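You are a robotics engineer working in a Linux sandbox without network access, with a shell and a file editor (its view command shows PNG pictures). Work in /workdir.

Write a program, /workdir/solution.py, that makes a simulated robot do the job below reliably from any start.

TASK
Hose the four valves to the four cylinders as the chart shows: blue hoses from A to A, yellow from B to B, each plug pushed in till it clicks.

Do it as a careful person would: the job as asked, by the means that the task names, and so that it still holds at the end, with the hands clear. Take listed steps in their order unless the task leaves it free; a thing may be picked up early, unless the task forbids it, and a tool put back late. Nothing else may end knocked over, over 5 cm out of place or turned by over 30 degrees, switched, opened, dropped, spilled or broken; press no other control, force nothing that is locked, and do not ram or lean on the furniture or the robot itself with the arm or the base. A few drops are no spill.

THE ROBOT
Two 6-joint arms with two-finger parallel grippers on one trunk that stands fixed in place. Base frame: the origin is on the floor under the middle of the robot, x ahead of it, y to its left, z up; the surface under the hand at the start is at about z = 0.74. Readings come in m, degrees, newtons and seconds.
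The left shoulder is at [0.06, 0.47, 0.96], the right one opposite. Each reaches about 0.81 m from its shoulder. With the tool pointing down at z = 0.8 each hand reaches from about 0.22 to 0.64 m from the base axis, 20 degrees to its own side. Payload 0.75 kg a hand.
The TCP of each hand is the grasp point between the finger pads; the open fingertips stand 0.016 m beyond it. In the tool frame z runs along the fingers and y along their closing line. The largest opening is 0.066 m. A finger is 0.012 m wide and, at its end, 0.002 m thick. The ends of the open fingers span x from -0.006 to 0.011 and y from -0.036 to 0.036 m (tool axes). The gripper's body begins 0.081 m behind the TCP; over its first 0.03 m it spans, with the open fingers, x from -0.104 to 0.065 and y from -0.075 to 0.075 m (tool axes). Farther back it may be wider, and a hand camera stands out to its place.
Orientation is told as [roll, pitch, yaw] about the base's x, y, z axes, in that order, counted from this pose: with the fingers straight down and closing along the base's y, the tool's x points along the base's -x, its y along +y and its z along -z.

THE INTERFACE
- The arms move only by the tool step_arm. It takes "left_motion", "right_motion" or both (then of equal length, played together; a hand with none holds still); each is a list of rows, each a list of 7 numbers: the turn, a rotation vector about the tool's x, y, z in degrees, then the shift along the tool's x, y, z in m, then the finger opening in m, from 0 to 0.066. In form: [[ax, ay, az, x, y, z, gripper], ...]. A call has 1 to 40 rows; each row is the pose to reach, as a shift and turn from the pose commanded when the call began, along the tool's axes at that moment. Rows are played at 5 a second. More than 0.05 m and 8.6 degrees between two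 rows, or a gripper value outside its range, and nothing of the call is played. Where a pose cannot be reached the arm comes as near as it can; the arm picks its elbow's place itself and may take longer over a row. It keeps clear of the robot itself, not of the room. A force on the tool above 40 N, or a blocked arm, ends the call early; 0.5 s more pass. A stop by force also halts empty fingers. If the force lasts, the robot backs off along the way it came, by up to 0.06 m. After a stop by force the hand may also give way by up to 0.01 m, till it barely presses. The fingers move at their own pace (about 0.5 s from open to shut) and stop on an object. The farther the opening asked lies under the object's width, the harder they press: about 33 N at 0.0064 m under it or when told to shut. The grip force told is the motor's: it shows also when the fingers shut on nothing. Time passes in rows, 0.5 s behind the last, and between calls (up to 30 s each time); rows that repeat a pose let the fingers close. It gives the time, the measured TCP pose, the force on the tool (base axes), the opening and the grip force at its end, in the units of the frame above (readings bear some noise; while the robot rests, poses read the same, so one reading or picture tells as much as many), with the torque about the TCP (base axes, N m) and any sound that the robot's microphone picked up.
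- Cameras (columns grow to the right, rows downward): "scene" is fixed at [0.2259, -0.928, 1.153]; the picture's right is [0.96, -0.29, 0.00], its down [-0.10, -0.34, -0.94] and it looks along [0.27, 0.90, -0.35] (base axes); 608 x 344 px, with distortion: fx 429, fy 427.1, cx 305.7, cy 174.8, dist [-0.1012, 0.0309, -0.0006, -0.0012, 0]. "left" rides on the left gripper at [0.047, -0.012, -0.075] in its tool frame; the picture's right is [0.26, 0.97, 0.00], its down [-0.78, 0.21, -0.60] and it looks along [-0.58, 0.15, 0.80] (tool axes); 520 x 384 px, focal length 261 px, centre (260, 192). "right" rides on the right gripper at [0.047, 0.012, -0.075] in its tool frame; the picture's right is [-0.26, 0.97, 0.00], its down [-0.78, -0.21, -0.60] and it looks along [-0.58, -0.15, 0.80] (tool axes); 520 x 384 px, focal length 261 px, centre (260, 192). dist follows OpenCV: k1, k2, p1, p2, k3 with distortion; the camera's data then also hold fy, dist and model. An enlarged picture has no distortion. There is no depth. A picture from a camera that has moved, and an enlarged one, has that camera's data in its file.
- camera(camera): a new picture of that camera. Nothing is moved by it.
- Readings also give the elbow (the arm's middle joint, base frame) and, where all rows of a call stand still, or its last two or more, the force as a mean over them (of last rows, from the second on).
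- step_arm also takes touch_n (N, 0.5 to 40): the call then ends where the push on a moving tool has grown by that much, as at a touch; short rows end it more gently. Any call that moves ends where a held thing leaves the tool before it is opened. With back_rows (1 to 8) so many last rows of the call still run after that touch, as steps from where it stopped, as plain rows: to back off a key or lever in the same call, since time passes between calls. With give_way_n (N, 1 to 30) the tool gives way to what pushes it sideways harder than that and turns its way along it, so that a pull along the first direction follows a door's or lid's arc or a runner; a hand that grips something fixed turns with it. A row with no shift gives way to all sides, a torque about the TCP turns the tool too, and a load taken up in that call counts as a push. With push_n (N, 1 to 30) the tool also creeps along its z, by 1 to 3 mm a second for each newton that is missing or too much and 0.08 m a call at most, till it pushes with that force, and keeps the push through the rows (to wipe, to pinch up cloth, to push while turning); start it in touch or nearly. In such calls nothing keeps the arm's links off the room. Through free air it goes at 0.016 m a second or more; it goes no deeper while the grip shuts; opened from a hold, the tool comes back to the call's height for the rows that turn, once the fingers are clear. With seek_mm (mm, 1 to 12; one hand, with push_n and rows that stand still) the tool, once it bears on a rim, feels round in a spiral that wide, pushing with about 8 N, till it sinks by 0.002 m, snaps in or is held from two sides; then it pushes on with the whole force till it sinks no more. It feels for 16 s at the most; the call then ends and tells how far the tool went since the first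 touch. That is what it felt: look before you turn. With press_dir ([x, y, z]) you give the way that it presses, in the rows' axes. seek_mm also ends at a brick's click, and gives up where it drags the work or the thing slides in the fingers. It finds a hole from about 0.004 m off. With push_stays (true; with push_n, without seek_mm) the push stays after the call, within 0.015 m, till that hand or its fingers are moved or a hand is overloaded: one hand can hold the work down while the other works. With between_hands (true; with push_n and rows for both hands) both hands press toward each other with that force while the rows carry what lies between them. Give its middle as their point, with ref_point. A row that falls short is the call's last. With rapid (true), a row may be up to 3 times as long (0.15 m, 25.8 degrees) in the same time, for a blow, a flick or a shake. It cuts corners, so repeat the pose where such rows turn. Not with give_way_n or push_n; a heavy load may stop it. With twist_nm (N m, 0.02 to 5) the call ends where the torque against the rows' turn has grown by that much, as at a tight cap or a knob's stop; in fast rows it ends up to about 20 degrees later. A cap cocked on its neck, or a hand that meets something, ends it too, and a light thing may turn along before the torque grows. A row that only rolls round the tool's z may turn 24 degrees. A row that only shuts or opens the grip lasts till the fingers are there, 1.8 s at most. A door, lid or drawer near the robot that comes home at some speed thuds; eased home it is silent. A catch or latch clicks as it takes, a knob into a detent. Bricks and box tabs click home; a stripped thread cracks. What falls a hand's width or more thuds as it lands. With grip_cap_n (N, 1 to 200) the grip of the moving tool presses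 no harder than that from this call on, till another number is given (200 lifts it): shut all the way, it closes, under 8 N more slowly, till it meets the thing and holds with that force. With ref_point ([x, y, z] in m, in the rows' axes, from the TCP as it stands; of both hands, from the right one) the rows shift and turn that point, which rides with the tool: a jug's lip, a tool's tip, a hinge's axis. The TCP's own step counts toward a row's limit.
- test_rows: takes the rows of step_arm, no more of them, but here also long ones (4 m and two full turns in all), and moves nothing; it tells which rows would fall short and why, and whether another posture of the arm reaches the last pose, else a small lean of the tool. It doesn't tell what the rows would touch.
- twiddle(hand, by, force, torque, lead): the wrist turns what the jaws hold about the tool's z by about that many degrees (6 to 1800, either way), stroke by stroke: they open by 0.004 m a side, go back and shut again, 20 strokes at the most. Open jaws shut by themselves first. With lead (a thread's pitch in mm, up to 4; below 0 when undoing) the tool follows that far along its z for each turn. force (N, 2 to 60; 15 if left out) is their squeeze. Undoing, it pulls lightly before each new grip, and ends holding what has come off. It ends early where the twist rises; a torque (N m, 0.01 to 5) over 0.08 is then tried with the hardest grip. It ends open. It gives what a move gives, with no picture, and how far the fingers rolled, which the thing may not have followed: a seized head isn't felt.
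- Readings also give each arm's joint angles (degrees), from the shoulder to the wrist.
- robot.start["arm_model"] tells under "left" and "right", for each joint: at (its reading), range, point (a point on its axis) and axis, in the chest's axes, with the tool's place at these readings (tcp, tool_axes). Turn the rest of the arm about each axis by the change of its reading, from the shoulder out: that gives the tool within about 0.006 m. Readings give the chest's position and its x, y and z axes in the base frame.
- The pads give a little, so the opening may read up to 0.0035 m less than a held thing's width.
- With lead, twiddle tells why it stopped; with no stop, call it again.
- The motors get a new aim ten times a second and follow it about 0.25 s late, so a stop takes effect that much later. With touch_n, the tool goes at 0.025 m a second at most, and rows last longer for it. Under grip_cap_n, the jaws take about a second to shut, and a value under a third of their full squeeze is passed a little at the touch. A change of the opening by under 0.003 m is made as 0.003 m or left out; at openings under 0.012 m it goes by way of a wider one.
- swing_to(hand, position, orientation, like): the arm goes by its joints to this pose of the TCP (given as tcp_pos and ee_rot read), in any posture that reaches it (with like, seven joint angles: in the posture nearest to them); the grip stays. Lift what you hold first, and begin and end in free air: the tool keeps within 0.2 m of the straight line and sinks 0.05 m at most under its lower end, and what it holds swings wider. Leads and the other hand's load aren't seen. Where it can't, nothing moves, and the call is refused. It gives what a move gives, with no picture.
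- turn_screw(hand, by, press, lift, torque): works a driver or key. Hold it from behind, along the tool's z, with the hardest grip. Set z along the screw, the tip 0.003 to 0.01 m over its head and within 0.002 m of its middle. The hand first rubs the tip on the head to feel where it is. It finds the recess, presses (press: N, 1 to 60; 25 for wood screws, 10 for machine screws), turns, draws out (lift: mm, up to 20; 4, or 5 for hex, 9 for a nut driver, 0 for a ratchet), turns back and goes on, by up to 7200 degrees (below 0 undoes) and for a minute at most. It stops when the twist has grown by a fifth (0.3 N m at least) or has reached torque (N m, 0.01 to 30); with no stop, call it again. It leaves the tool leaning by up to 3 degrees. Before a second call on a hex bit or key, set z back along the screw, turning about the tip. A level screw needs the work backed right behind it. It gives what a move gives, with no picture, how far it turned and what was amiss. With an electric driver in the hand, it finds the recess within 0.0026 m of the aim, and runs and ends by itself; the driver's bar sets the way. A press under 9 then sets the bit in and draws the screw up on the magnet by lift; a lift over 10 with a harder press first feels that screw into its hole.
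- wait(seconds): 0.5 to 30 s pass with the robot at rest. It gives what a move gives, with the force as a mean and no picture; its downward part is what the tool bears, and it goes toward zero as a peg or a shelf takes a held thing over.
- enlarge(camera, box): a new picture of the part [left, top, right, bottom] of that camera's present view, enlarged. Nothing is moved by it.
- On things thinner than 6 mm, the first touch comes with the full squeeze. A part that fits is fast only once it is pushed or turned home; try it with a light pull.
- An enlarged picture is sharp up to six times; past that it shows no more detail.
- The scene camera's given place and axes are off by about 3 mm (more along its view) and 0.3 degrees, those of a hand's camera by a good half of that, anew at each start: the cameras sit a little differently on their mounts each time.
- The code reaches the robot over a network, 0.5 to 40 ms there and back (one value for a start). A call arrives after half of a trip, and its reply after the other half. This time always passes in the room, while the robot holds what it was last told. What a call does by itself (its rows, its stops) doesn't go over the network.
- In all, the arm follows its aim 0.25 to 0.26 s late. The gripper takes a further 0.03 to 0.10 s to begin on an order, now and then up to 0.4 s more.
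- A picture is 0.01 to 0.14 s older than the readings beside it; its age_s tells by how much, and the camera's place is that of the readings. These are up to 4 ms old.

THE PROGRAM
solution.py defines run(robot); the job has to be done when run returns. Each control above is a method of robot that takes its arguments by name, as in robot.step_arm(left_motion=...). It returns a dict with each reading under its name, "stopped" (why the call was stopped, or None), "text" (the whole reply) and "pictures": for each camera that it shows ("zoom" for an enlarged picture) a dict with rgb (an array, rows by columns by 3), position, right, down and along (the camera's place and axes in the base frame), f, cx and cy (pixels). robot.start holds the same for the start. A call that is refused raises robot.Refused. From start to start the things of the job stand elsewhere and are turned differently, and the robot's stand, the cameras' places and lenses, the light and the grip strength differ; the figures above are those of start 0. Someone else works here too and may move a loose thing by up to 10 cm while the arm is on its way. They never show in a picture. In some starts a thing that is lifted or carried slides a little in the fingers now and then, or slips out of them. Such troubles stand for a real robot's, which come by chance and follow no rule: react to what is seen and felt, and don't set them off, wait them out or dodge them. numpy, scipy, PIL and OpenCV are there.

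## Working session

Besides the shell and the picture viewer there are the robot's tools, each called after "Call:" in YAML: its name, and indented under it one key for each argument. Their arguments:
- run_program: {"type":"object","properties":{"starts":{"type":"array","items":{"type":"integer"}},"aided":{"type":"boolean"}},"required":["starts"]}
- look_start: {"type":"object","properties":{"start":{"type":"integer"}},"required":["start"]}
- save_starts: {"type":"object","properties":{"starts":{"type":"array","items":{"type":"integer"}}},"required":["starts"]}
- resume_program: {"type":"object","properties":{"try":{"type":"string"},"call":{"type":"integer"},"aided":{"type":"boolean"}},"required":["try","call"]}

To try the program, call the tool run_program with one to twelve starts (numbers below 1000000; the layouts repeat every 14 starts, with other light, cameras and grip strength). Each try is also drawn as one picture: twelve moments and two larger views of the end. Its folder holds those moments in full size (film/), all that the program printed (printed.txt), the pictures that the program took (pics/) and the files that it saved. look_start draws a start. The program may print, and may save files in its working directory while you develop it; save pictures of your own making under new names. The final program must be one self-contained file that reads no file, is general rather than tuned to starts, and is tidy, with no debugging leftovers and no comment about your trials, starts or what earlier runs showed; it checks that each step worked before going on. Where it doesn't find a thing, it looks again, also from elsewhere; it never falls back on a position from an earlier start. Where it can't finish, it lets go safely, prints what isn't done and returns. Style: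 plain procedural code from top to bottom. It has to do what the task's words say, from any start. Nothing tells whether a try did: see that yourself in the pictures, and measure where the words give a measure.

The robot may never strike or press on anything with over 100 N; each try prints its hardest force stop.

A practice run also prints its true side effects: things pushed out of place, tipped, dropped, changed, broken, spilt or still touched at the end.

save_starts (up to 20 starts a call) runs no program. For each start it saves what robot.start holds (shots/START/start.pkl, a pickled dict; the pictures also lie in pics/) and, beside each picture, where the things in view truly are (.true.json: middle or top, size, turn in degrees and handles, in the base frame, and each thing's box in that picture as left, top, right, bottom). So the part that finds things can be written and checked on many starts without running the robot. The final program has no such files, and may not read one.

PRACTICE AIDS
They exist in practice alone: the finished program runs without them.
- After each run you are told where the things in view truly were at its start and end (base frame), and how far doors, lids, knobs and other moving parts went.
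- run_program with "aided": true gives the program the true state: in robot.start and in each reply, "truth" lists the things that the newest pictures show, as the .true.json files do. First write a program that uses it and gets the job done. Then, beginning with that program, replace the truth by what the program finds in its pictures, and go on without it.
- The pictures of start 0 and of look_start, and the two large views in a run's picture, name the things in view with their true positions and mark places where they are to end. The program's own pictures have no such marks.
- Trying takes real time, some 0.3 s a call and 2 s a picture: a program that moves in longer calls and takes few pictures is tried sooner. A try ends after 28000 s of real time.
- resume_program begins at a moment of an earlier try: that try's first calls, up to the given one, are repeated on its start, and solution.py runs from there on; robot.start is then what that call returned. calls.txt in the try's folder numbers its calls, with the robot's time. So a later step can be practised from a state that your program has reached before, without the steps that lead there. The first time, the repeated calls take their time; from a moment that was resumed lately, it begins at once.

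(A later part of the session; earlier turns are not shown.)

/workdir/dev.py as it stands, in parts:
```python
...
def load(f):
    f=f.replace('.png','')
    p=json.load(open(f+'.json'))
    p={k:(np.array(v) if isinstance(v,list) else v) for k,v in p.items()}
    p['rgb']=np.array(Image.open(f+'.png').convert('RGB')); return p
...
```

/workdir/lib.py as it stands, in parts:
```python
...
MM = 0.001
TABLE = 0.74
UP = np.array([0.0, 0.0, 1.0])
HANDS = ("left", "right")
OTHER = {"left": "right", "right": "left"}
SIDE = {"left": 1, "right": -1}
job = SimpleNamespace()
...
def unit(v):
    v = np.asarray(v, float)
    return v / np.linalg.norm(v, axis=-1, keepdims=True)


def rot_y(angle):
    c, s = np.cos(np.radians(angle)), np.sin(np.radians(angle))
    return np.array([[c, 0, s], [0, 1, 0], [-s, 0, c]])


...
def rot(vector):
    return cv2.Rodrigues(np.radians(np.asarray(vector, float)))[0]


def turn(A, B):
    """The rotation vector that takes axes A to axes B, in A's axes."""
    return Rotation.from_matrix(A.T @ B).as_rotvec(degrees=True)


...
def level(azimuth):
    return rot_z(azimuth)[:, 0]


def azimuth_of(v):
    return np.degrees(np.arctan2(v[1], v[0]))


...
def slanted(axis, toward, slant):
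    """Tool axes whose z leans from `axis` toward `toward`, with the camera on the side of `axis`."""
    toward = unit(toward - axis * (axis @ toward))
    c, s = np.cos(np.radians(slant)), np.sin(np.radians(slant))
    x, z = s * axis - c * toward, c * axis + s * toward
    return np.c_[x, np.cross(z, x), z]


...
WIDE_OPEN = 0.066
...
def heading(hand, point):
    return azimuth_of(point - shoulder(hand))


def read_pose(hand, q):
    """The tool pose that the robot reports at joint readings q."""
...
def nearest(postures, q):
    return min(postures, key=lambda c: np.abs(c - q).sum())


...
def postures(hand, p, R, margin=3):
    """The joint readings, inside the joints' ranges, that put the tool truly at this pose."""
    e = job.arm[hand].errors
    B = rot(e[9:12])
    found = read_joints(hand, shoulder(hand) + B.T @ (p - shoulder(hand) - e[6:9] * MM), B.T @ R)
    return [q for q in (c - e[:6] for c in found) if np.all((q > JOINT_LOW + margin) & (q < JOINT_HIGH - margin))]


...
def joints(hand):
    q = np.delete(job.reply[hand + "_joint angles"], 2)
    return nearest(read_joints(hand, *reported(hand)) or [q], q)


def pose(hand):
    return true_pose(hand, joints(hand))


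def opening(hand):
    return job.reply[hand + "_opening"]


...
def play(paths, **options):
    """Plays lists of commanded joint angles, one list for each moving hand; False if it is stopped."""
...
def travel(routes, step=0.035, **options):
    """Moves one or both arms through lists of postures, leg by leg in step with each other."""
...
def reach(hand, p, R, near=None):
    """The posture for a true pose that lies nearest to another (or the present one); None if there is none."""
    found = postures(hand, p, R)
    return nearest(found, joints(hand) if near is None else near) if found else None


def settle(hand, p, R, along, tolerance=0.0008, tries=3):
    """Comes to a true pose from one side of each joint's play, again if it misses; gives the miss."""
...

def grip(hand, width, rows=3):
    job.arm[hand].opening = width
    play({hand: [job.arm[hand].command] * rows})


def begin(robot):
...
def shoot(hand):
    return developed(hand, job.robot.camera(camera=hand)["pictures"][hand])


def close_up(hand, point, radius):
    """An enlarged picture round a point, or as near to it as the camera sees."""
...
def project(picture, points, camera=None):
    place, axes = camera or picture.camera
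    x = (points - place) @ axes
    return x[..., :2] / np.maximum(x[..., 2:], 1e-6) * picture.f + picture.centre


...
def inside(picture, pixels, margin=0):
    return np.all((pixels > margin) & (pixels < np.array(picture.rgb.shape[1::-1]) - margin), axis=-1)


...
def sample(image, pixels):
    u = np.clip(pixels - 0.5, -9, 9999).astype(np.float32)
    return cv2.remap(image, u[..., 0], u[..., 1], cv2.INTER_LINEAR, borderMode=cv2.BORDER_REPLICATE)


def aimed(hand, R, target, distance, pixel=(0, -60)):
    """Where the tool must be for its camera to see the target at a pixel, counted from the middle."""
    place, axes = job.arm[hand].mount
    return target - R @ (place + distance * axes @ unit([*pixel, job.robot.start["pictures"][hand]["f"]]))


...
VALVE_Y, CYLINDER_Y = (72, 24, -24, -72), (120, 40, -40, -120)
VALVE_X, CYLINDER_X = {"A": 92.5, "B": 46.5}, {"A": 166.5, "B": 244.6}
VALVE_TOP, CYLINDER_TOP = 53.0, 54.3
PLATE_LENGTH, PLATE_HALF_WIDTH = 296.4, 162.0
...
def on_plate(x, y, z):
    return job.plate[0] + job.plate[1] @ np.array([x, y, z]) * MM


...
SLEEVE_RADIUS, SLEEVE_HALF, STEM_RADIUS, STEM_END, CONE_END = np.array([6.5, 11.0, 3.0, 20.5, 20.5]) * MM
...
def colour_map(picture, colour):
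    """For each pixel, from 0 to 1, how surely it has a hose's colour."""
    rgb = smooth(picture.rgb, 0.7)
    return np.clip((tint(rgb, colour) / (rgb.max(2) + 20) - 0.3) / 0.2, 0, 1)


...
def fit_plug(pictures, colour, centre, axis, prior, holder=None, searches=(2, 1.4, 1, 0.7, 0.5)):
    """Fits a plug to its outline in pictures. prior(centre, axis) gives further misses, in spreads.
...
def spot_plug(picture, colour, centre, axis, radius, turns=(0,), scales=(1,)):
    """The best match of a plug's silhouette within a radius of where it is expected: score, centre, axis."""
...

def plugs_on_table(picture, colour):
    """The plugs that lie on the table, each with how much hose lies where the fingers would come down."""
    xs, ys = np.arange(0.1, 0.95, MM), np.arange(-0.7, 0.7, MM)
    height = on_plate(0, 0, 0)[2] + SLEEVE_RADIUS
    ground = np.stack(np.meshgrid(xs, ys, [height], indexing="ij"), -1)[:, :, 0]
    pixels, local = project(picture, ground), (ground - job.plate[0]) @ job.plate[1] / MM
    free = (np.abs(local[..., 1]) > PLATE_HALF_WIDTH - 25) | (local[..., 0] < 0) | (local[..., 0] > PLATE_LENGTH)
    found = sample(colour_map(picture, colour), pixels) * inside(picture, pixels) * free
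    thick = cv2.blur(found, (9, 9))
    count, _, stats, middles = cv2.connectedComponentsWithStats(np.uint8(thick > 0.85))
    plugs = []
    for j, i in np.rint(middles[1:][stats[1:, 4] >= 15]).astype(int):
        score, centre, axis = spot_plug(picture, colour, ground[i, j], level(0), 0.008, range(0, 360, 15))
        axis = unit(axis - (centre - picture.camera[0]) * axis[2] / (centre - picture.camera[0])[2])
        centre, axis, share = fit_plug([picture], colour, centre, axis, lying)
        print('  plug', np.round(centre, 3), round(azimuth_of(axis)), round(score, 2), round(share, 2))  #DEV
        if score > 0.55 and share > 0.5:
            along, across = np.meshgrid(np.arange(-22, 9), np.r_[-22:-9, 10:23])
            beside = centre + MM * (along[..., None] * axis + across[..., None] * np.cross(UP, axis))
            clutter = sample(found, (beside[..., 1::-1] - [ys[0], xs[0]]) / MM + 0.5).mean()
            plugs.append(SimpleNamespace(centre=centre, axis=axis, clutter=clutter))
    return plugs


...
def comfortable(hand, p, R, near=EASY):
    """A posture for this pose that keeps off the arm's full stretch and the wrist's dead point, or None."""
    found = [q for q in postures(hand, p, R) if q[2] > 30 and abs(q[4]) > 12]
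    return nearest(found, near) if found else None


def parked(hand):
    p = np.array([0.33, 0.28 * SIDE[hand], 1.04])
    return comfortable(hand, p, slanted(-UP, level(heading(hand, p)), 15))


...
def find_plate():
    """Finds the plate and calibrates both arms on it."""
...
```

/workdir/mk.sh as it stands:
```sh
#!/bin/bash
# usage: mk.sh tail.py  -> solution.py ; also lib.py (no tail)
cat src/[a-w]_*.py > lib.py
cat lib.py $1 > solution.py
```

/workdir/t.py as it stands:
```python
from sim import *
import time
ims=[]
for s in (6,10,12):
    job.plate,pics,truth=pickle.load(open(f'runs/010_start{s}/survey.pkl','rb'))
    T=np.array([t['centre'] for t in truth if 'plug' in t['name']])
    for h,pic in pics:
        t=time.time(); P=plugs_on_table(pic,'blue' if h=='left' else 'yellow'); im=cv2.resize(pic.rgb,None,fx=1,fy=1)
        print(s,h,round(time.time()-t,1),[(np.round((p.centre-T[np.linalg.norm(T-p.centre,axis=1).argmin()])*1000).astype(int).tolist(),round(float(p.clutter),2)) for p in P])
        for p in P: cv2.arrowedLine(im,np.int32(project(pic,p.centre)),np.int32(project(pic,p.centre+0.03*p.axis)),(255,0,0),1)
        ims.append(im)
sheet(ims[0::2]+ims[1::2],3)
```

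View /workdir/m.png

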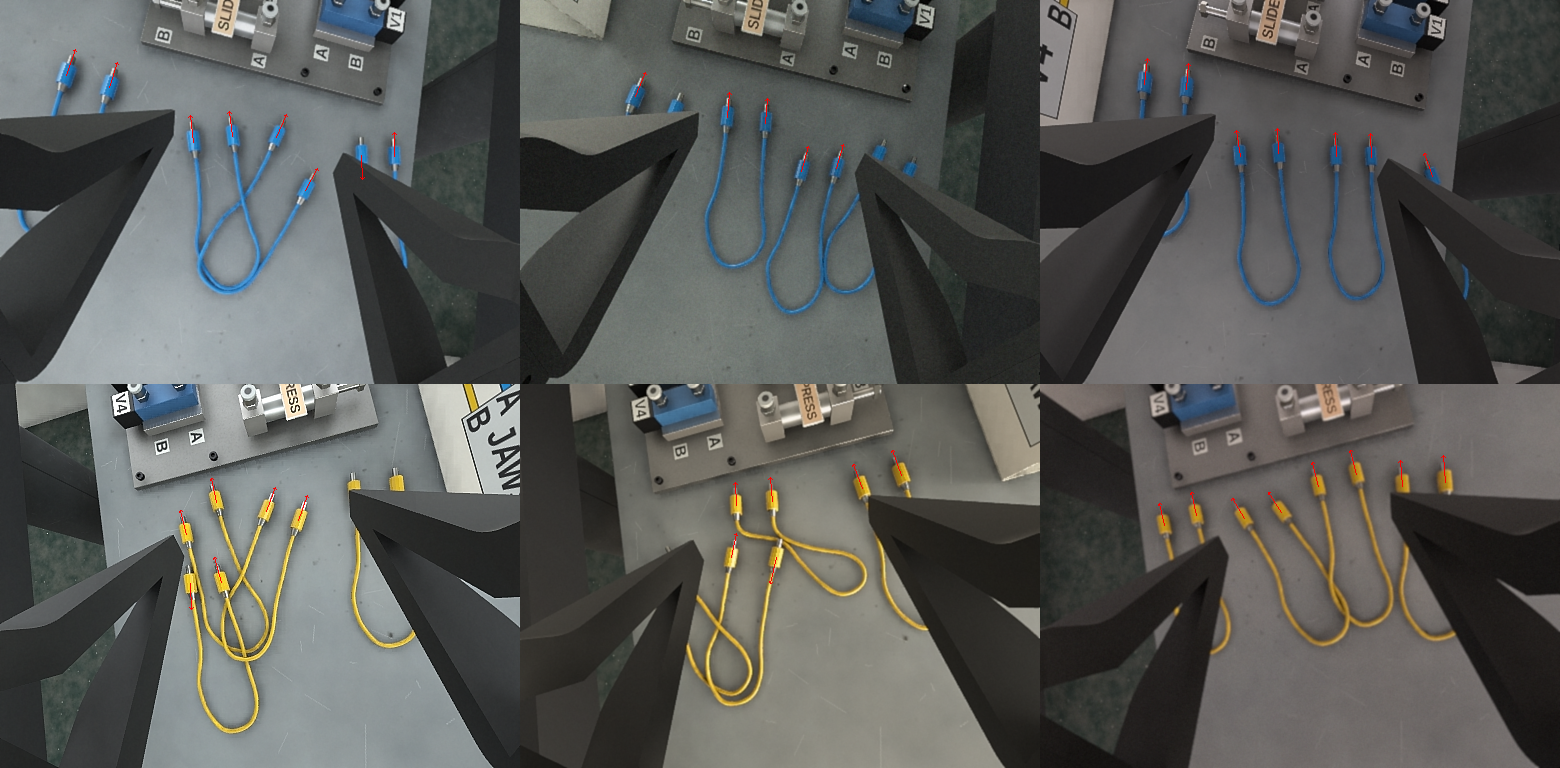

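```bash
cd /workdir && python3 - <<'EOF'
s=open('src/c_plug.py').read()
a=s.index('def plugs_on_table')
s=s[:a]+'''def tail_lead(picture, found, centre, axis):
    """How much more the hose's colour runs on behind a plug than in front of it."""
    along, across = np.meshgrid(np.arange(22, 42) * MM, np.arange(-2, 3) * MM)
    sideways = unit(np.cross(axis, centre - picture.camera[0]))
    behind, ahead = (sample(found, project(picture, centre + way * along[..., None] * axis
                                           + across[..., None] * sideways)).max(0).mean() for way in (-1, 1))
    return behind - ahead


def plugs_on_table(picture, colour):
    """The plugs that lie on the table, each with how much hose lies where the fingers would come down."""
    xs, ys = np.arange(0.1, 0.95, MM), np.arange(-0.7, 0.7, MM)
    ground = np.stack(np.meshgrid(xs, ys, [on_plate(0, 0, 0)[2] + SLEEVE_RADIUS], indexing="ij"), -1)[:, :, 0]
    pixels, local = project(picture, ground), (ground - job.plate[0]) @ job.plate[1] / MM
    free = (np.abs(local[..., 1]) > PLATE_HALF_WIDTH - 25) | (local[..., 0] < 0) | (local[..., 0] > PLATE_LENGTH)
    found = colour_map(picture, colour)
    thick = cv2.blur(sample(found, pixels) * inside(picture, pixels) * free, (9, 9))
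    _, _, stats, middles = cv2.connectedComponentsWithStats(np.uint8(thick > 0.85))
    plugs = []
    for j, i in np.rint(middles[1:][stats[1:, 4] >= 15]).astype(int):
        score, centre, axis = spot_plug(picture, colour, ground[i, j], level(0), 0.008, range(0, 180, 15))
        sight = centre - picture.camera[0]
        centre, axis, _ = fit_plug([picture], colour, centre, unit(axis - sight * axis[2] / sight[2]), lying)
        lead = tail_lead(picture, found, centre, axis)
        centre, axis, share = fit_plug([picture], colour, centre, axis if lead > 0 else -axis, lying)
        print('  plug', np.round(centre, 3), round(azimuth_of(axis)), round(score, 2), round(share, 2), round(lead, 2))  #DEV
        if score > 0.5 and share > 0.5 and abs(lead) > 0.15:
            along, across = np.meshgrid(np.arange(-22, 9) * MM, np.r_[-22:-9, 10:23] * MM)
            beside = centre + along[..., None] * axis + across[..., None] * np.cross(UP, axis)
            clutter = sample(found, project(picture, beside)).mean() + 0.2 * max(0, 0.7 - abs(lead))
            plugs.append(SimpleNamespace(centre=centre, axis=axis, clutter=clutter))
    return plugs
'''
open('src/c_plug.py','w').write(s)
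s=open('src/a_arm.py').read()
s=s.replace('''def grip(hand''','''def glide(hand, p, R, step=0.008, **options):
    """Goes on in a straight line to a true pose, keeping the command's present lead."""
    start, q = pose(hand), joints(hand)
    lead, swing = job.arm[hand].command - q, turn(start[1], R)
    count = int(max(np.linalg.norm(p - start[0]) / step, np.linalg.norm(swing) / 5)) + 1
    path = []
    for k in np.arange(1, count + 1) / count:
        q = nearest(postures(hand, start[0] + k * (p - start[0]), start[1] @ rot(k * swing), 0) or [q], q)
        path.append(q + lead)
    return play({hand: path + path[-1:]}, **options)


def grip(hand''')
open('src/a_arm.py','w').write(s)
EOF
cat > src/f_job.py <<'EOF'


# ---------------------------------------------------------------- taking the plugs

SLANT = 48
FINGERTIP = np.array([7, 0, 16]) * MM
AJAR = 0.028


def held_at(slant, deeper=0.0):
    """A plug's middle and axis in the tool frame when it is held at this slant."""
    axis = rot_y(slant)[:, 2]
    return FINGERTIP - 5 * MM * axis + deeper * rot_y(slant)[:, 0], axis


def around(centre, axis, spreads, lean):
    """A prior that keeps a plug near a place (spread in mm) and a direction (spread in degrees)."""
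    return lambda c, a: np.r_[(c - centre) / MM / spreads, np.degrees(a - axis) / lean]


def pick_pose(hand, plug):
    R = slanted(level(azimuth_of(plug.axis)), -UP, SLANT)
    return plug.centre - R @ held_at(SLANT, -1.5 * MM)[0], R


def survey(hand, colour):
    R = slanted(level(-90 * SIDE[hand]), -UP, SLANT)
    travel({hand: [comfortable(hand, aimed(hand, R, on_plate(150, 260 * SIDE[hand], 6), 0.3, (0, -100)), R)]})
    return plugs_on_table(shoot(hand), colour)


def pick(hand, colour, plug):
    p, R = pick_pose(hand, plug)
    travel({hand: [reach(hand, p + 0.1 * UP, R), reach(hand, p + 0.04 * UP, R)]})
    picture = close_up(hand, plug.centre, 0.04)
    score, centre, axis = spot_plug(picture, colour, plug.centre, plug.axis, 0.012, (-10, 0, 10))
    centre, axis, share = fit_plug([picture], colour, centre, axis, lying)
    log('pick', hand, [picture], colour, centre, axis)  #DEV
    print('close', round(score, 2), round(share, 2), np.round((centre - plug.centre) * 1000, 1), axis)  #DEV
    plug.centre, plug.axis = centre, axis
    p, R = pick_pose(hand, plug)
    job.arm[hand].opening = AJAR
    settle(hand, p + 0.018 * UP, R, -UP)
    glide(hand, p, R)
    print('at plug', np.round((pose(hand)[0] - p) * 1000, 1))  #DEV
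    p, R = pose(hand)
    job.arm[hand].plug = R.T @ (centre - p) * [1, 0, 1], unit(R.T @ axis * [1, 0, 1])
    grip(hand, 0)
    print('opening', opening(hand), job.arm[hand].plug)  #DEV
    glide(hand, p + 0.1 * UP, R, 0.015)


def plug_of(hand):
    p, R = pose(hand)
    return p + R @ job.arm[hand].plug[0], R @ job.arm[hand].plug[1]


def measure_held(hand, colour, watcher=None):
    p, R = pose(hand)
    centre, axis = plug_of(hand)
    pictures = [close_up(h, centre, 0.03) for h in (hand, watcher) if h]

    def prior(c, a):
        return np.r_[(c - centre) @ R / MM / [3, 0.8, 3], np.degrees(a - axis) @ R / [3, 0.8, 3]]

    c, a, share = fit_plug(pictures, colour, centre, axis, prior, (p, R), (3, 2, 1.4, 1, 0.7, 0.5))
    log('held', hand, pictures, colour, c, a)  #DEV
    job.arm[hand].plug = R.T @ (c - p), R.T @ a
    print('held', hand, round(share, 2), np.round((c - centre) @ R * 1000, 1), np.round(np.degrees(a - axis) @ R, 1))  #DEV


def dangle(hand):
    site = np.array([0.33, 0.08 * SIDE[hand], TABLE + 0.23])
    axis = level(heading(hand, site) - 15 * SIDE[hand])
    R = slanted(axis, -UP, 40)
    over = site + 0.05 * axis + 0.28 * UP
    aside = over + [0.03, 0.17 * SIDE[hand], -0.03]
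    near = joints(hand)
    route = [reach(hand, aside, R, near), reach(hand, over, R, near)]
    other = OTHER[hand]
    R = slanted(-UP, level(heading(other, site)), SLANT)
    travel({hand: route, other: [comfortable(other, site - 0.09 * level(heading(other, site)), R)]}, step=0.02)
    return site


def catch(hand, colour, site):
    job.reply = job.robot.wait(seconds=2)
    last = None
    for k in range(6):
        picture = close_up(hand, site, 0.08 if last is None else 0.035)
        score, centre, axis = spot_plug(picture, colour, site, -UP, 0.08 if last is None else 0.03, (0,), (0.75, 0.87, 1, 1.15, 1.3) if last is None else (0.93, 1, 1.07))
        centre, axis, share = fit_plug([picture], colour, centre, axis, around(centre, -UP, 20, 3))
        log('hang', hand, [picture], colour, centre, axis)  #DEV
        print('hang', job.reply['time_s'], round(score, 2), round(share, 2), np.round((centre - site) * 1000, 1), axis)  #DEV
        site = centre
        if last is not None and k > 1 and np.linalg.norm(centre - last) < 0.002:
            break
        last = centre
        job.reply = job.robot.wait(seconds=0.5)
    along = level(heading(hand, site))
    R = slanted(-UP, along, SLANT)
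    p = centre - R @ held_at(SLANT, 1.5 * MM)[0]
    settle(hand, p - 0.03 * along, R, along)
    picture = close_up(hand, centre, 0.03)
    centre, axis, share = fit_plug([picture], colour, centre, axis, around(centre, -UP, 5, 3), None, (4, 3, 2, 1.4, 1, 0.7, 0.5))
    log('hang', hand, [picture], colour, centre, axis)  #DEV
    print('near', round(share, 2), np.round((centre - site) * 1000, 1), axis)  #DEV
    p = centre - R @ held_at(SLANT, 1.5 * MM)[0]
    job.arm[hand].opening = AJAR
    glide(hand, p, R)
    print('at plug', np.round((pose(hand)[0] - p) * 1000, 1))  #DEV
    peek(centre + 0.07 * UP, 0.13)  #DEV
    p, R = pose(hand)
    job.arm[hand].plug = R.T @ (centre - p) * [1, 0, 1], unit(R.T @ axis * [1, 0, 1])
    grip(hand, 0)
    print('opening', opening(hand), job.arm[hand].plug)  #DEV


def upright(hand, tip, azimuth):
    """The tool pose that holds its plug upright with the stem's end at `tip`."""
    centre, axis = job.arm[hand].plug
    R = slanted(-UP, level(azimuth), 90) @ slanted(axis, UP, 90).T
    return tip - R @ (centre + STEM_END * axis), R


def insert(hand, colour, port, azimuth, watcher):
    settle(hand, *upright(hand, port + 0.008 * UP, azimuth), -UP)
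    measure_held(hand, colour, watcher)
    settle(hand, *upright(hand, port + 0.005 * UP, azimuth), -UP)
    glide(hand, *upright(hand, port - 0.002 * UP, azimuth))
    c, a = plug_of(hand); print('tip', np.round((c + STEM_END * a - port) * 1000, 1), a)  #DEV
    play({hand: [job.arm[hand].command] * 3}, push_n=28, seek_mm=4, press_dir=(pose(hand)[1].T @ -UP).tolist())
    c, a = plug_of(hand); print('tip', np.round((c + STEM_END * a - port) * 1000, 1), a, job.reply['time_s'], job.reply[hand + '_force'])  #DEV
    print([l for l in job.reply['text'].split('\n') if not l.startswith(('left', 'right', 'chest', 'time'))], [k for k in job.reply if not k.startswith(('left', 'right', 'chest', 'time'))])  #DEV
    job.arm[hand].command = joints(hand)
    log('in', hand, [close_up(h, port + 0.012 * UP, 0.03) for h in (hand, watcher)], colour, c, a)  #DEV
    grip(hand, AJAR)
    p, R = pose(hand)
    glide(hand, p - 0.04 * R[:, 2] + 0.02 * UP, R, 0.015)
EOF
cat > dev_tail.py <<'EOF'


import pickle, time, os
np.set_printoptions(precision=4, suppress=True, linewidth=160)
LOG=[]
def save(name):
    pickle.dump({k: v for k, v in vars(job).items() if k not in ('robot', 'reply', 'edges')}, open(name, 'wb'))
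def restore(robot,name):
    vars(job).update(pickle.load(open(name,'rb'))); job.robot=robot; job.reply=robot.start
def log(kind,hand,pictures,colour,c,a):
    LOG.append(dict(kind=kind,hand=hand,pictures=pictures,colour=colour,c=c,a=a,pose=pose(hand),t=job.reply['time_s'],plate=job.plate,plug=getattr(job.arm[hand],'plug',None)))
    pickle.dump(LOG[-1],open('log_%03d.pkl'%len(LOG),'wb'))
def peek(P,half):
    pic=job.scene; d=np.asarray(P)-pic['position']; z=d@pic['along']; u=np.array([pic['cx']+pic['f']*(d@pic['right'])/z,pic['cy']+pic['f']*(d@pic['down'])/z]); s=half*pic['f']/z
    try: job.robot.enlarge(camera='scene',box=[int(b) for b in (max(0,u[0]-s*1.77),max(0,u[1]-s),min(608,u[0]+s*1.77),min(344,u[1]+s))])
    except Exception as e: print('peek',e)
EOF
cat > tail.py <<'EOF'
def portof(n):
    if n[0].isdigit(): return on_plate(VALVE_X[n[1]],VALVE_Y[int(n[0])-1],VALVE_TOP)
    return on_plate(CYLINDER_X[n[1]],CYLINDER_Y['SHJP'.index(n[0])],CYLINDER_TOP)
def hose(colour,ends):
    X='left' if colour=='blue' else 'right'; Y=OTHER[X]
    job.arm[X].opening=job.arm[Y].opening=WIDE_OPEN
    plugs=[p for p in survey(X,colour) if reach(X,*pick_pose(X,p)) is not None]
    pick(X,colour,min(plugs,key=lambda p:p.clutter+0.05*p.centre[0]))
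    site=dangle(X); catch(Y,colour,site)
    c=plug_of(Y)[0]
    mid=c+0.15*level(heading(X,c)+180)+0.05*UP
    q=comfortable(X,*upright(X,mid,heading(X,mid))); print('mid',q,joints(X))
    p,R=pose(X)
    travel({X:[reach(X,p-0.06*UP+0.04*level(heading(X,c)+180),R),q]})
    peek(c+0.05*UP,0.16)
    (h1,n1),(h2,n2)=ends; P1,P2=portof(n1),portof(n2); a1,a2=heading(h1,P1),heading(h2,P2)
    W=P1-0.15*level(heading(h2,P1))+0.06*UP
    travel({h1:[comfortable(h1,*upright(h1,P1+0.12*UP,a1)),comfortable(h1,*upright(h1,P1+0.03*UP,a1))],
            h2:[comfortable(h2,*upright(h2,W+0.08*UP,heading(h2,P1))),comfortable(h2,*upright(h2,W,heading(h2,P1)))]})
    peek(on_plate(130,0,100),0.16)
    insert(h1,colour,P1,a1,h2)
    W=P2-0.17*level(heading(h1,P2))+0.08*UP; job.arm[h1].opening=WIDE_OPEN
    travel({h1:[comfortable(h1,W,slanted(-UP,level(heading(h1,P2)),SLANT))]})
    travel({h2:[comfortable(h2,*upright(h2,P2+0.06*UP,a2)),comfortable(h2,*upright(h2,P2+0.03*UP,a2))]})
    insert(h2,colour,P2,a2,h1)
    travel({h:[parked(h)] for h in HANDS})
    peek(on_plate(130,0,100),0.14)
def run(robot):
    begin(robot); job.scene={k:v for k,v in robot.start['pictures']['scene'].items() if k!='rgb'}
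    find_plate(); save('state.pkl')
    hose('blue',[('left','HA'),('right','1A')])
    hose('yellow',[('right','JB'),('left','4B')])
EOF
sed -i 's/cat lib.py $1/cat lib.py dev_tail.py $1/' mk.sh; ./mk.sh tail.py; python3 t.py | grep -v '^  plug' | cut -c1-100
```

```text
6 left 2.0 [([6, 4, 1], 0.07), ([6, 4, 1], 0.0), ([6, 4, 1], 0.0), ([4, 4, 0], 0.0), ([4, 4, 1], 0.0
6 right 2.0 [([14, 58, 1], 0.0), ([9, -2, 0], 0.11), ([19, 93, 0], 0.0), ([74, 69, 0], 0.0), ([108, 
10 left 1.6 [([1, 4, 1], 0.0), ([1, 5, 1], 0.0), ([0, 4, 1], 0.0), ([0, 4, 1], 0.0)]
10 right 1.8 [([3, -1, 1], 0.04), ([19, 59, 1], 0.03), ([55, -12, 1], 0.05), ([62, 54, 1], 0.0), ([2
12 left 1.3 [([-5, 6, 1], 0.0), ([-5, 6, 1], 0.0), ([-6, 7, 1], 0.0), ([-6, 6, 1], 0.0), ([-6, 8, 1]
12 right 1.7 [([-2, 0, 1], 0.0), ([-2, 1, 1], 0.0), ([58, -18, 1], 0.0), ([104, -21, 1], 0.0), ([151
```

Call:
run_program:
  starts: [1]

```text
start 1: the program crashed; ended at 85 s after 55 calls; force stops 0; side effects: none; picture: runs/011_start1/film.png
truly, at the start (base frame, m): blue air hose middle [0.262, 0.3, 0.743]; blue hose plug middle [0.236, 0.202, 0.746], turned 4.0 degrees; blue hose plug middle [0.279, 0.2, 0.746], turned 11.0 degrees; blue air hose middle [0.372, 0.301, 0.745]; blue hose plug middle [0.346, 0.204, 0.746], turned 174.0 degrees; blue hose plug middle [0.382, 0.2, 0.746], turned 177.0 degrees; blue air hose middle [0.43, 0.269, 0.744]; blue hose plug middle [0.432, 0.171, 0.746], turned 16.0 degrees; blue hose plug middle [0.468, 0.172, 0.746], turned 13.0 degrees; blue air hose middle [0.525, 0.277, 0.743]; blue hose plug middle [0.545, 0.176, 0.746], turned 24.0 degrees; blue hose plug middle [0.584, 0.196, 0.746], turned 25.0 degrees; yellow air hose middle [0.269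, -0.368, 0.743]; yellow hose plug middle [0.26, -0.267, 0.746], turned -3.0 degrees; yellow hose plug middle [0.304, -0.272, 0.746], turned 170.0 degrees; yellow air hose middle [0.348, -0.391, 0.743]
truly, at the end (base frame, m): blue air hose middle [0.262, 0.3, 0.743]; blue hose plug middle [0.236, 0.202, 0.746], turned 4.0 degrees; blue hose plug middle [0.279, 0.2, 0.746], turned 11.0 degrees; blue air hose middle [0.372, 0.301, 0.745]; blue hose plug middle [0.346, 0.204, 0.746], turned 174.0 degrees; blue hose plug middle [0.382, 0.2, 0.746], turned 177.0 degrees; blue air hose middle [0.43, 0.269, 0.744]; blue hose plug middle [0.432, 0.171, 0.746], turned 16.0 degrees; blue hose plug middle [0.468, 0.172, 0.746], turned 13.0 degrees; blue air hose middle [0.525, 0.277, 0.743]; blue hose plug middle [0.545, 0.176, 0.746], turned 24.0 degrees; blue hose plug middle [0.584, 0.196, 0.746], turned 25.0 degrees; yellow air hose middle [0.269, -0.368, 0.743]; yellow hose plug middle [0.26, -0.267, 0.746], turned -3.0 degrees; yellow hose plug middle [0.304, -0.272, 0.746], turned 170.0 degrees; yellow air hose middle [0.348, -0.391, 0.743]
45.99 -49.58   0.71  -0.01   0.02  -0.01] [0.2 0.  0.2 0.2 0.1 0.2 0.1 0.1 0.1 0.1 0.1]
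  plate right 744 0.82
  calibrated [-46.01 -49.57   0.74  -0.02   0.02  -0.01] [0.2 0.  0.2 0.2 0.1 0.2 0.1 0.1 0.1 0.1 0.2 0.2]
  plate right 689 0.81
  calibrated [-45.94 -49.56   0.76  -0.02   0.02  -0.  ] [0.2 0.  0.2 0.2 0.1 0.2 0.1 0.1 0.1 0.1 0.3 0.2 0.4]
  plate right 726 0.76
  calibrated [-45.95 -49.55   0.76  -0.02   0.03  -0.  ] [0.2 0.  0.2 0.2 0.1 0.2 0.1 0.1 0.1 0.1 0.3 0.1 0.4 0.2]
  plug [0.235 0.206 0.747] -95 0.78 0.69 1.0
  plug [0.279 0.203 0.747] -92 0.66 0.81 1.0
  plug [0.346 0.208 0.747] -95 0.79 0.79 1.0
  plug [0.381 0.204 0.747] -93 0.81 0.81 0.98
  plug [0.395 0.305 0.747] -95 0.43 0.62 0.02
  plug [0.429 0.176 0.747] -73 0.79 0.88 1.0
  plug [0.466 0.176 0.747] -77 0.73 0.86 1.0
  plug [0.542 0.181 0.747] -71 0.68 0.86 1.0
  plug [0.58  0.2   0.747] -65 0.53 0.88 1.0
close 0.87 0.72 [-1.1 -0.9 -0.5] [-0.0303 -0.9993  0.0198]
  settle left [ 6.6 -3.3 21.8] [-0.76 -4.96 -0.95 -8.37 -0.86  6.95]
  settle left [ 5.9 -3.2 21.5] [-0.68 -4.95 -0.93 -8.52 -0.91  6.95]
  settle left [ 5.8 -3.1 21.4] [-0.69 -4.94 -0.9  -8.47 -0.9   6.88]
at plug [ 5.7 -3.1 39.4]
opening 0.0 (array([-0.0264,  0.    ,  0.0408]), array([ 0.7489, -0.    ,  0.6627]))
hang 78.4 0.03 0.16 [ 17.7   8.8 -88.6] [ 0.0113 -0.0048 -0.9999]
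hang 79.5 0.13 0.14 [  7.9  11.4 -11.6] [ 0.1164 -0.0568 -0.9916]
hang 80.6 0.14 0.14 [ 21.3  36.2 -25.9] [ 0.0632 -0.035  -0.9974]
hang 81.7 0.16 0.1 [ 10.3  17.7 -13.5] [ 0.0149 -0.0089 -0.9999]
hang 82.7 0.17 0.12 [ 8.6 15.9 -8.4] [ 0.0199 -0.0118 -0.9997]
hang 83.8 0.17 0.19 [ 35.6  60.  -44.2] [ 0.0415 -0.0027 -0.9991]
Traceback (most recent call last):
  File "solution.py", line 974, in run
    hose('blue',[('left','HA'),('right','1A')])
    ~~~~^^^^^^^^^^^^^^^^^^^^^^^^^^^^^^^^^^^^^^^
  File "solution.py", line 952, in hose
    site=dangle(X); catch(Y,colour,site)
                    ~~~~~^^^^^^^^^^^^^^^
  File "solution.py", line 891, in catch
    settle(hand, p - 0.03 * along, R, along)
    ~~~~~~^^^^^^^^^^^^^^^^^^^^^^^^^^^^^^^^^^
  File "solution.py", line 215, in settle
    way = np.where(before <= goal, 1, -1)
                   ^^^^^^^^^^^^^^
TypeError: '<=' not supported between instances of 'NoneType' and 'NoneType'
```

```bash
cd /workdir && sed -n '36,52p' runs/011_start1/calls.txt | cut -c1-260; ls runs/011_start1/film
```

```text
36 63.3 s step_arm
37 64.0 s step_arm
38 64.8 s step_arm
39 65.5 s step_arm
40 66.8 s step_arm
41 68.9 s step_arm
42 75.9 s step_arm
43 78.4 s wait
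44 78.4 s enlarge
45 79.5 s wait
46 79.5 s enlarge
47 80.6 s wait
48 80.6 s enlarge
49 81.7 s wait
50 81.7 s enlarge
51 82.7 s wait
52 82.7 s enlarge
00_0s.png
01_7s.png
02_14s.png
03_27s.png
04_33s.png
05_42s.png
06_49s.png
07_57s.png
08_63s.png
09_76s.png
10_82s.png
11_85s.png
```

View /workdir/runs/011_start1/film.png

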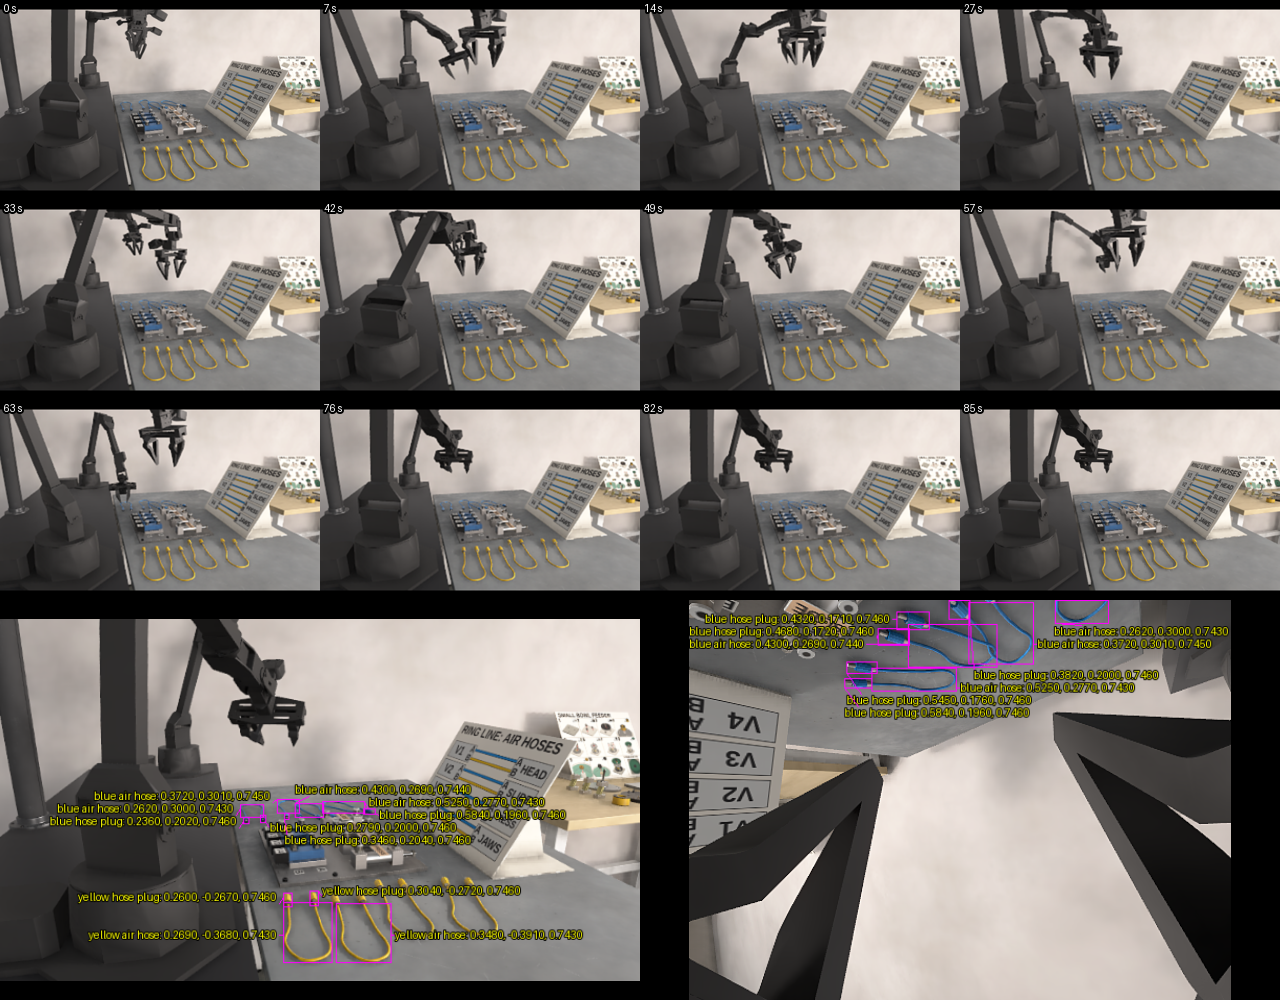

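```bash
cd /workdir && cp runs/011_start1/state.pkl state1.pkl && cat > tail.py <<'EOF'
def run(robot):
    begin(robot); h='left'
    c=np.array([0.3,0.2,0.7465]); R=slanted(level(-90),-UP,48); p=c-R@held_at(48,-1.5*MM)[0]
    travel({'right':[parked('right')],h:[parked(h),comfortable(h,p+0.15*UP,R)]})
    p0,R0=read_pose(h,job.arm[h].command); first=True
    for y in (0.2,0.3):
      for az in (-120,-105,-90,-75,-60):
        line=''
        for x in (0.2,0.22,0.24,0.26,0.28,0.3,0.32):
            c=np.array([x,y,0.7465]); R=slanted(level(az),-UP,48); p=c-R@held_at(48,-1.5*MM)[0]
            rows=[np.r_[turn(R0,R),R0.T@(p+dz*UP-p0),0.028].tolist() for dz in (0.15,-0.01)]
            r=robot.test_rows(left_motion=rows)
            if x==0.24 and first: print(r); first=False
            line+=' ok' if 'short' not in r['text'] or 'no row' in r['text'].lower() else ' --'
        print(y,az,line)
    print(r)
EOF
./mk.sh tail.py
```

```text
(no output)
```

Call:
run_program:
  starts: [1]

```text
start 1: the program ran to its end; ended at 7 s after 71 calls; force stops 0; side effects: none; picture: runs/012_start1/film.png
truly, at the start (base frame, m): blue air hose middle [0.262, 0.3, 0.743]; blue hose plug middle [0.236, 0.202, 0.746], turned 4.0 degrees; blue hose plug middle [0.279, 0.2, 0.746], turned 11.0 degrees; blue air hose middle [0.372, 0.301, 0.745]; blue hose plug middle [0.346, 0.204, 0.746], turned 174.0 degrees; blue hose plug middle [0.382, 0.2, 0.746], turned 177.0 degrees; blue air hose middle [0.43, 0.269, 0.744]; blue hose plug middle [0.432, 0.171, 0.746], turned 16.0 degrees; blue hose plug middle [0.468, 0.172, 0.746], turned 13.0 degrees; blue air hose middle [0.525, 0.277, 0.743]; blue hose plug middle [0.545, 0.176, 0.746], turned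 24.0 degrees; blue hose plug middle [0.584, 0.196, 0.746], turned 25.0 degrees; yellow air hose middle [0.269, -0.368, 0.743]; yellow hose plug middle [0.26, -0.267, 0.746], turned -3.0 degrees; yellow hose plug middle [0.304, -0.272, 0.746], turned 170.0 degrees; yellow air hose middle [0.348, -0.391, 0.743]
truly, at the end (base frame, m): blue air hose middle [0.262, 0.3, 0.743]; blue hose plug middle [0.236, 0.202, 0.746], turned 4.0 degrees; blue hose plug middle [0.279, 0.2, 0.746], turned 11.0 degrees; blue air hose middle [0.372, 0.301, 0.745]; blue hose plug middle [0.346, 0.204, 0.746], turned 174.0 degrees; blue hose plug middle [0.382, 0.2, 0.746], turned 177.0 degrees; blue air hose middle [0.43, 0.269, 0.744]; blue hose plug middle [0.432, 0.171, 0.746], turned 16.0 degrees; blue hose plug middle [0.468, 0.172, 0.746], turned 13.0 degrees; blue air hose middle [0.525, 0.277, 0.743]; blue hose plug middle [0.545, 0.176, 0.746], turned 24.0 degrees; blue hose plug middle [0.584, 0.196, 0.746], turned 25.0 degrees; yellow air hose middle [0.269, -0.368, 0.743]; yellow hose plug middle [0.26, -0.267, 0.746], turned -3.0 degrees; yellow hose plug middle [0.304, -0.272, 0.746], turned 170.0 degrees; yellow air hose middle [0.348, -0.391, 0.743]
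{'stopped': None, 'text': 'every row is in reach', 'every row is in reach': '', 'pictures': {}}
0.2 -120  -- ok ok ok ok ok ok
0.2 -105  -- -- ok ok ok ok ok
0.2 -90  -- -- -- ok ok ok ok
0.2 -75  -- -- -- -- ok ok ok
0.2 -60  -- -- -- -- -- ok ok
0.3 -120  -- ok ok ok ok ok ok
0.3 -105  -- -- ok ok ok ok ok
0.3 -90  -- -- -- ok ok ok ok
0.3 -75  -- -- -- -- ok ok ok
0.3 -60  -- -- -- -- -- ok ok
{'stopped': None, 'text': 'every row is in reach', 'every row is in reach': '', 'pictures': {}}
```

```bash
cd /workdir && cat > tail.py <<'EOF'
def run(robot):
    begin(robot); h='left'
    def probe(name,R,y,zs,x0=0.36):
        travel({'right':[parked('right')],h:[parked(h),comfortable(h,np.array([x0,y,0.93]),R)]})
        p0,R0=read_pose(h,job.arm[h].command); out=[]
        for z in zs:
            lo,hi=0.08,x0
            for i in range(7):
                x=(lo+hi)/2
                r=robot.test_rows(left_motion=[np.r_[turn(R0,R),R0.T@(np.array(p)-p0),0.028].tolist() for p in ([x0,y,z],[x,y,z])])
                if r['text'].startswith('every'): hi=x
                else: lo=x; why=r['text']
            out.append((z,round(hi,3)))
        print(name,out,why[:150])
    probe('vertical, bar along x',slanted(-UP,level(-90),0.01),0.15,(0.755,0.765,0.78,0.8,0.82))
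    probe('pick -90',slanted(level(-90),-UP,48),0.15,(0.745,0.76,0.78,0.8,0.82,0.84))
    probe('insert -50',slanted(-UP,level(-50),48),0.05,(0.80,0.82,0.84,0.86))
    probe('insert -20',slanted(-UP,level(-20),48),0.05,(0.80,0.82,0.84,0.86))
EOF
./mk.sh tail.py
```

```text
(no output)
```

Call:
run_program:
  starts: [5]

```text
start 5: the program crashed; ended at 12 s after 79 calls; force stops 0; side effects: none; picture: runs/013_start5/film.png
truly, at the start (base frame, m): blue air hose middle [0.41, 0.31, 0.743]; blue hose plug middle [0.343, 0.233, 0.746], turned -20.0 degrees; blue hose plug middle [0.382, 0.212, 0.746], turned -18.0 degrees; blue air hose middle [0.491, 0.363, 0.745]; blue hose plug middle [0.444, 0.262, 0.746], turned 164.0 degrees; blue hose plug middle [0.488, 0.274, 0.746], turned 159.0 degrees; blue air hose middle [0.555, 0.33, 0.744]; blue hose plug middle [0.536, 0.237, 0.746], turned 4.0 degrees; blue hose plug middle [0.58, 0.224, 0.746], turned 4.0 degrees; blue air hose middle [0.705, 0.319, 0.743]; blue hose plug middle [0.658, 0.229, 0.746], turned -9.0 degrees; blue hose plug middle [0.7, 0.217, 0.746], turned -1.0 degrees; yellow air hose middle [0.401, -0.337, 0.744]; yellow hose plug middle [0.342, -0.249, 0.746], turned 23.0 degrees; yellow hose plug middle [0.384, -0.241, 0.746], turned 24.0 degrees; yellow air hose middle [0.458, -0.307, 0.745]
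truly, at the end (base frame, m): blue air hose middle [0.41, 0.31, 0.743]; blue hose plug middle [0.343, 0.233, 0.746], turned -20.0 degrees; blue hose plug middle [0.382, 0.212, 0.746], turned -18.0 degrees; blue air hose middle [0.491, 0.363, 0.745]; blue hose plug middle [0.444, 0.262, 0.746], turned 164.0 degrees; blue hose plug middle [0.488, 0.274, 0.746], turned 159.0 degrees; blue air hose middle [0.555, 0.33, 0.744]; blue hose plug middle [0.536, 0.237, 0.746], turned 4.0 degrees; blue hose plug middle [0.58, 0.224, 0.746], turned 4.0 degrees; blue air hose middle [0.705, 0.319, 0.743]; blue hose plug middle [0.658, 0.229, 0.746], turned -9.0 degrees; blue hose plug middle [0.7, 0.217, 0.746], turned -1.0 degrees; yellow air hose middle [0.401, -0.337, 0.744]; yellow hose plug middle [0.342, -0.249, 0.746], turned 23.0 degrees; yellow hose plug middle [0.384, -0.241, 0.746], turned 24.0 degrees; yellow air hose middle [0.458, -0.307, 0.745]
vertical, bar along x [(0.755, 0.246), (0.765, 0.231), (0.78, 0.231), (0.8, 0.229), (0.82, 0.22)] left hand would fall short: row 2 (row 2: the arm would meet the robot's body; short by 0.005 m and 0.0 degrees; no clear posture reaches the last pos
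pick -90 [(0.745, 0.246), (0.76, 0.246), (0.78, 0.246), (0.8, 0.233), (0.82, 0.229), (0.84, 0.211)] left hand would fall short: row 2 (row 2: the arm would meet the robot's body; short by 0.004 m and 0.0 degrees; no clear posture reaches the last pos
Traceback (most recent call last):
  File "solution.py", line 960, in run
    probe('insert -50',slanted(-UP,level(-50),48),0.05,(0.80,0.82,0.84,0.86))
    ~~~~~^^^^^^^^^^^^^^^^^^^^^^^^^^^^^^^^^^^^^^^^^^^^^^^^^^^^^^^^^^^^^^^^^^^^
  File "solution.py", line 947, in probe
    travel({'right':[parked('right')],h:[parked(h),comfortable(h,np.array([x0,y,0.93]),R)]})
    ~~~~~~^^^^^^^^^^^^^^^^^^^^^^^^^^^^^^^^^^^^^^^^^^^^^^^^^^^^^^^^^^^^^^^^^^^^^^^^^^^^^^^^^^
  File "solution.py", line 198, in travel
    ends = {hand: q + sag(hand, q) for hand, q in ends.items()}
                      ~~~^^^^^^^^^
  File "solution.py", line 160, in sag
    radius = np.linalg.norm((read_pose(hand, q)[0] - shoulder(hand))[:2])
                             ~~~~~~~~~^^^^^^^^^
  File "solution.py", line 96, in read_pose
    R = rot_z(s * q[0]) @ rot_y(q[1])
                  ~^^^
TypeError: 'NoneType' object is not subscriptable
```

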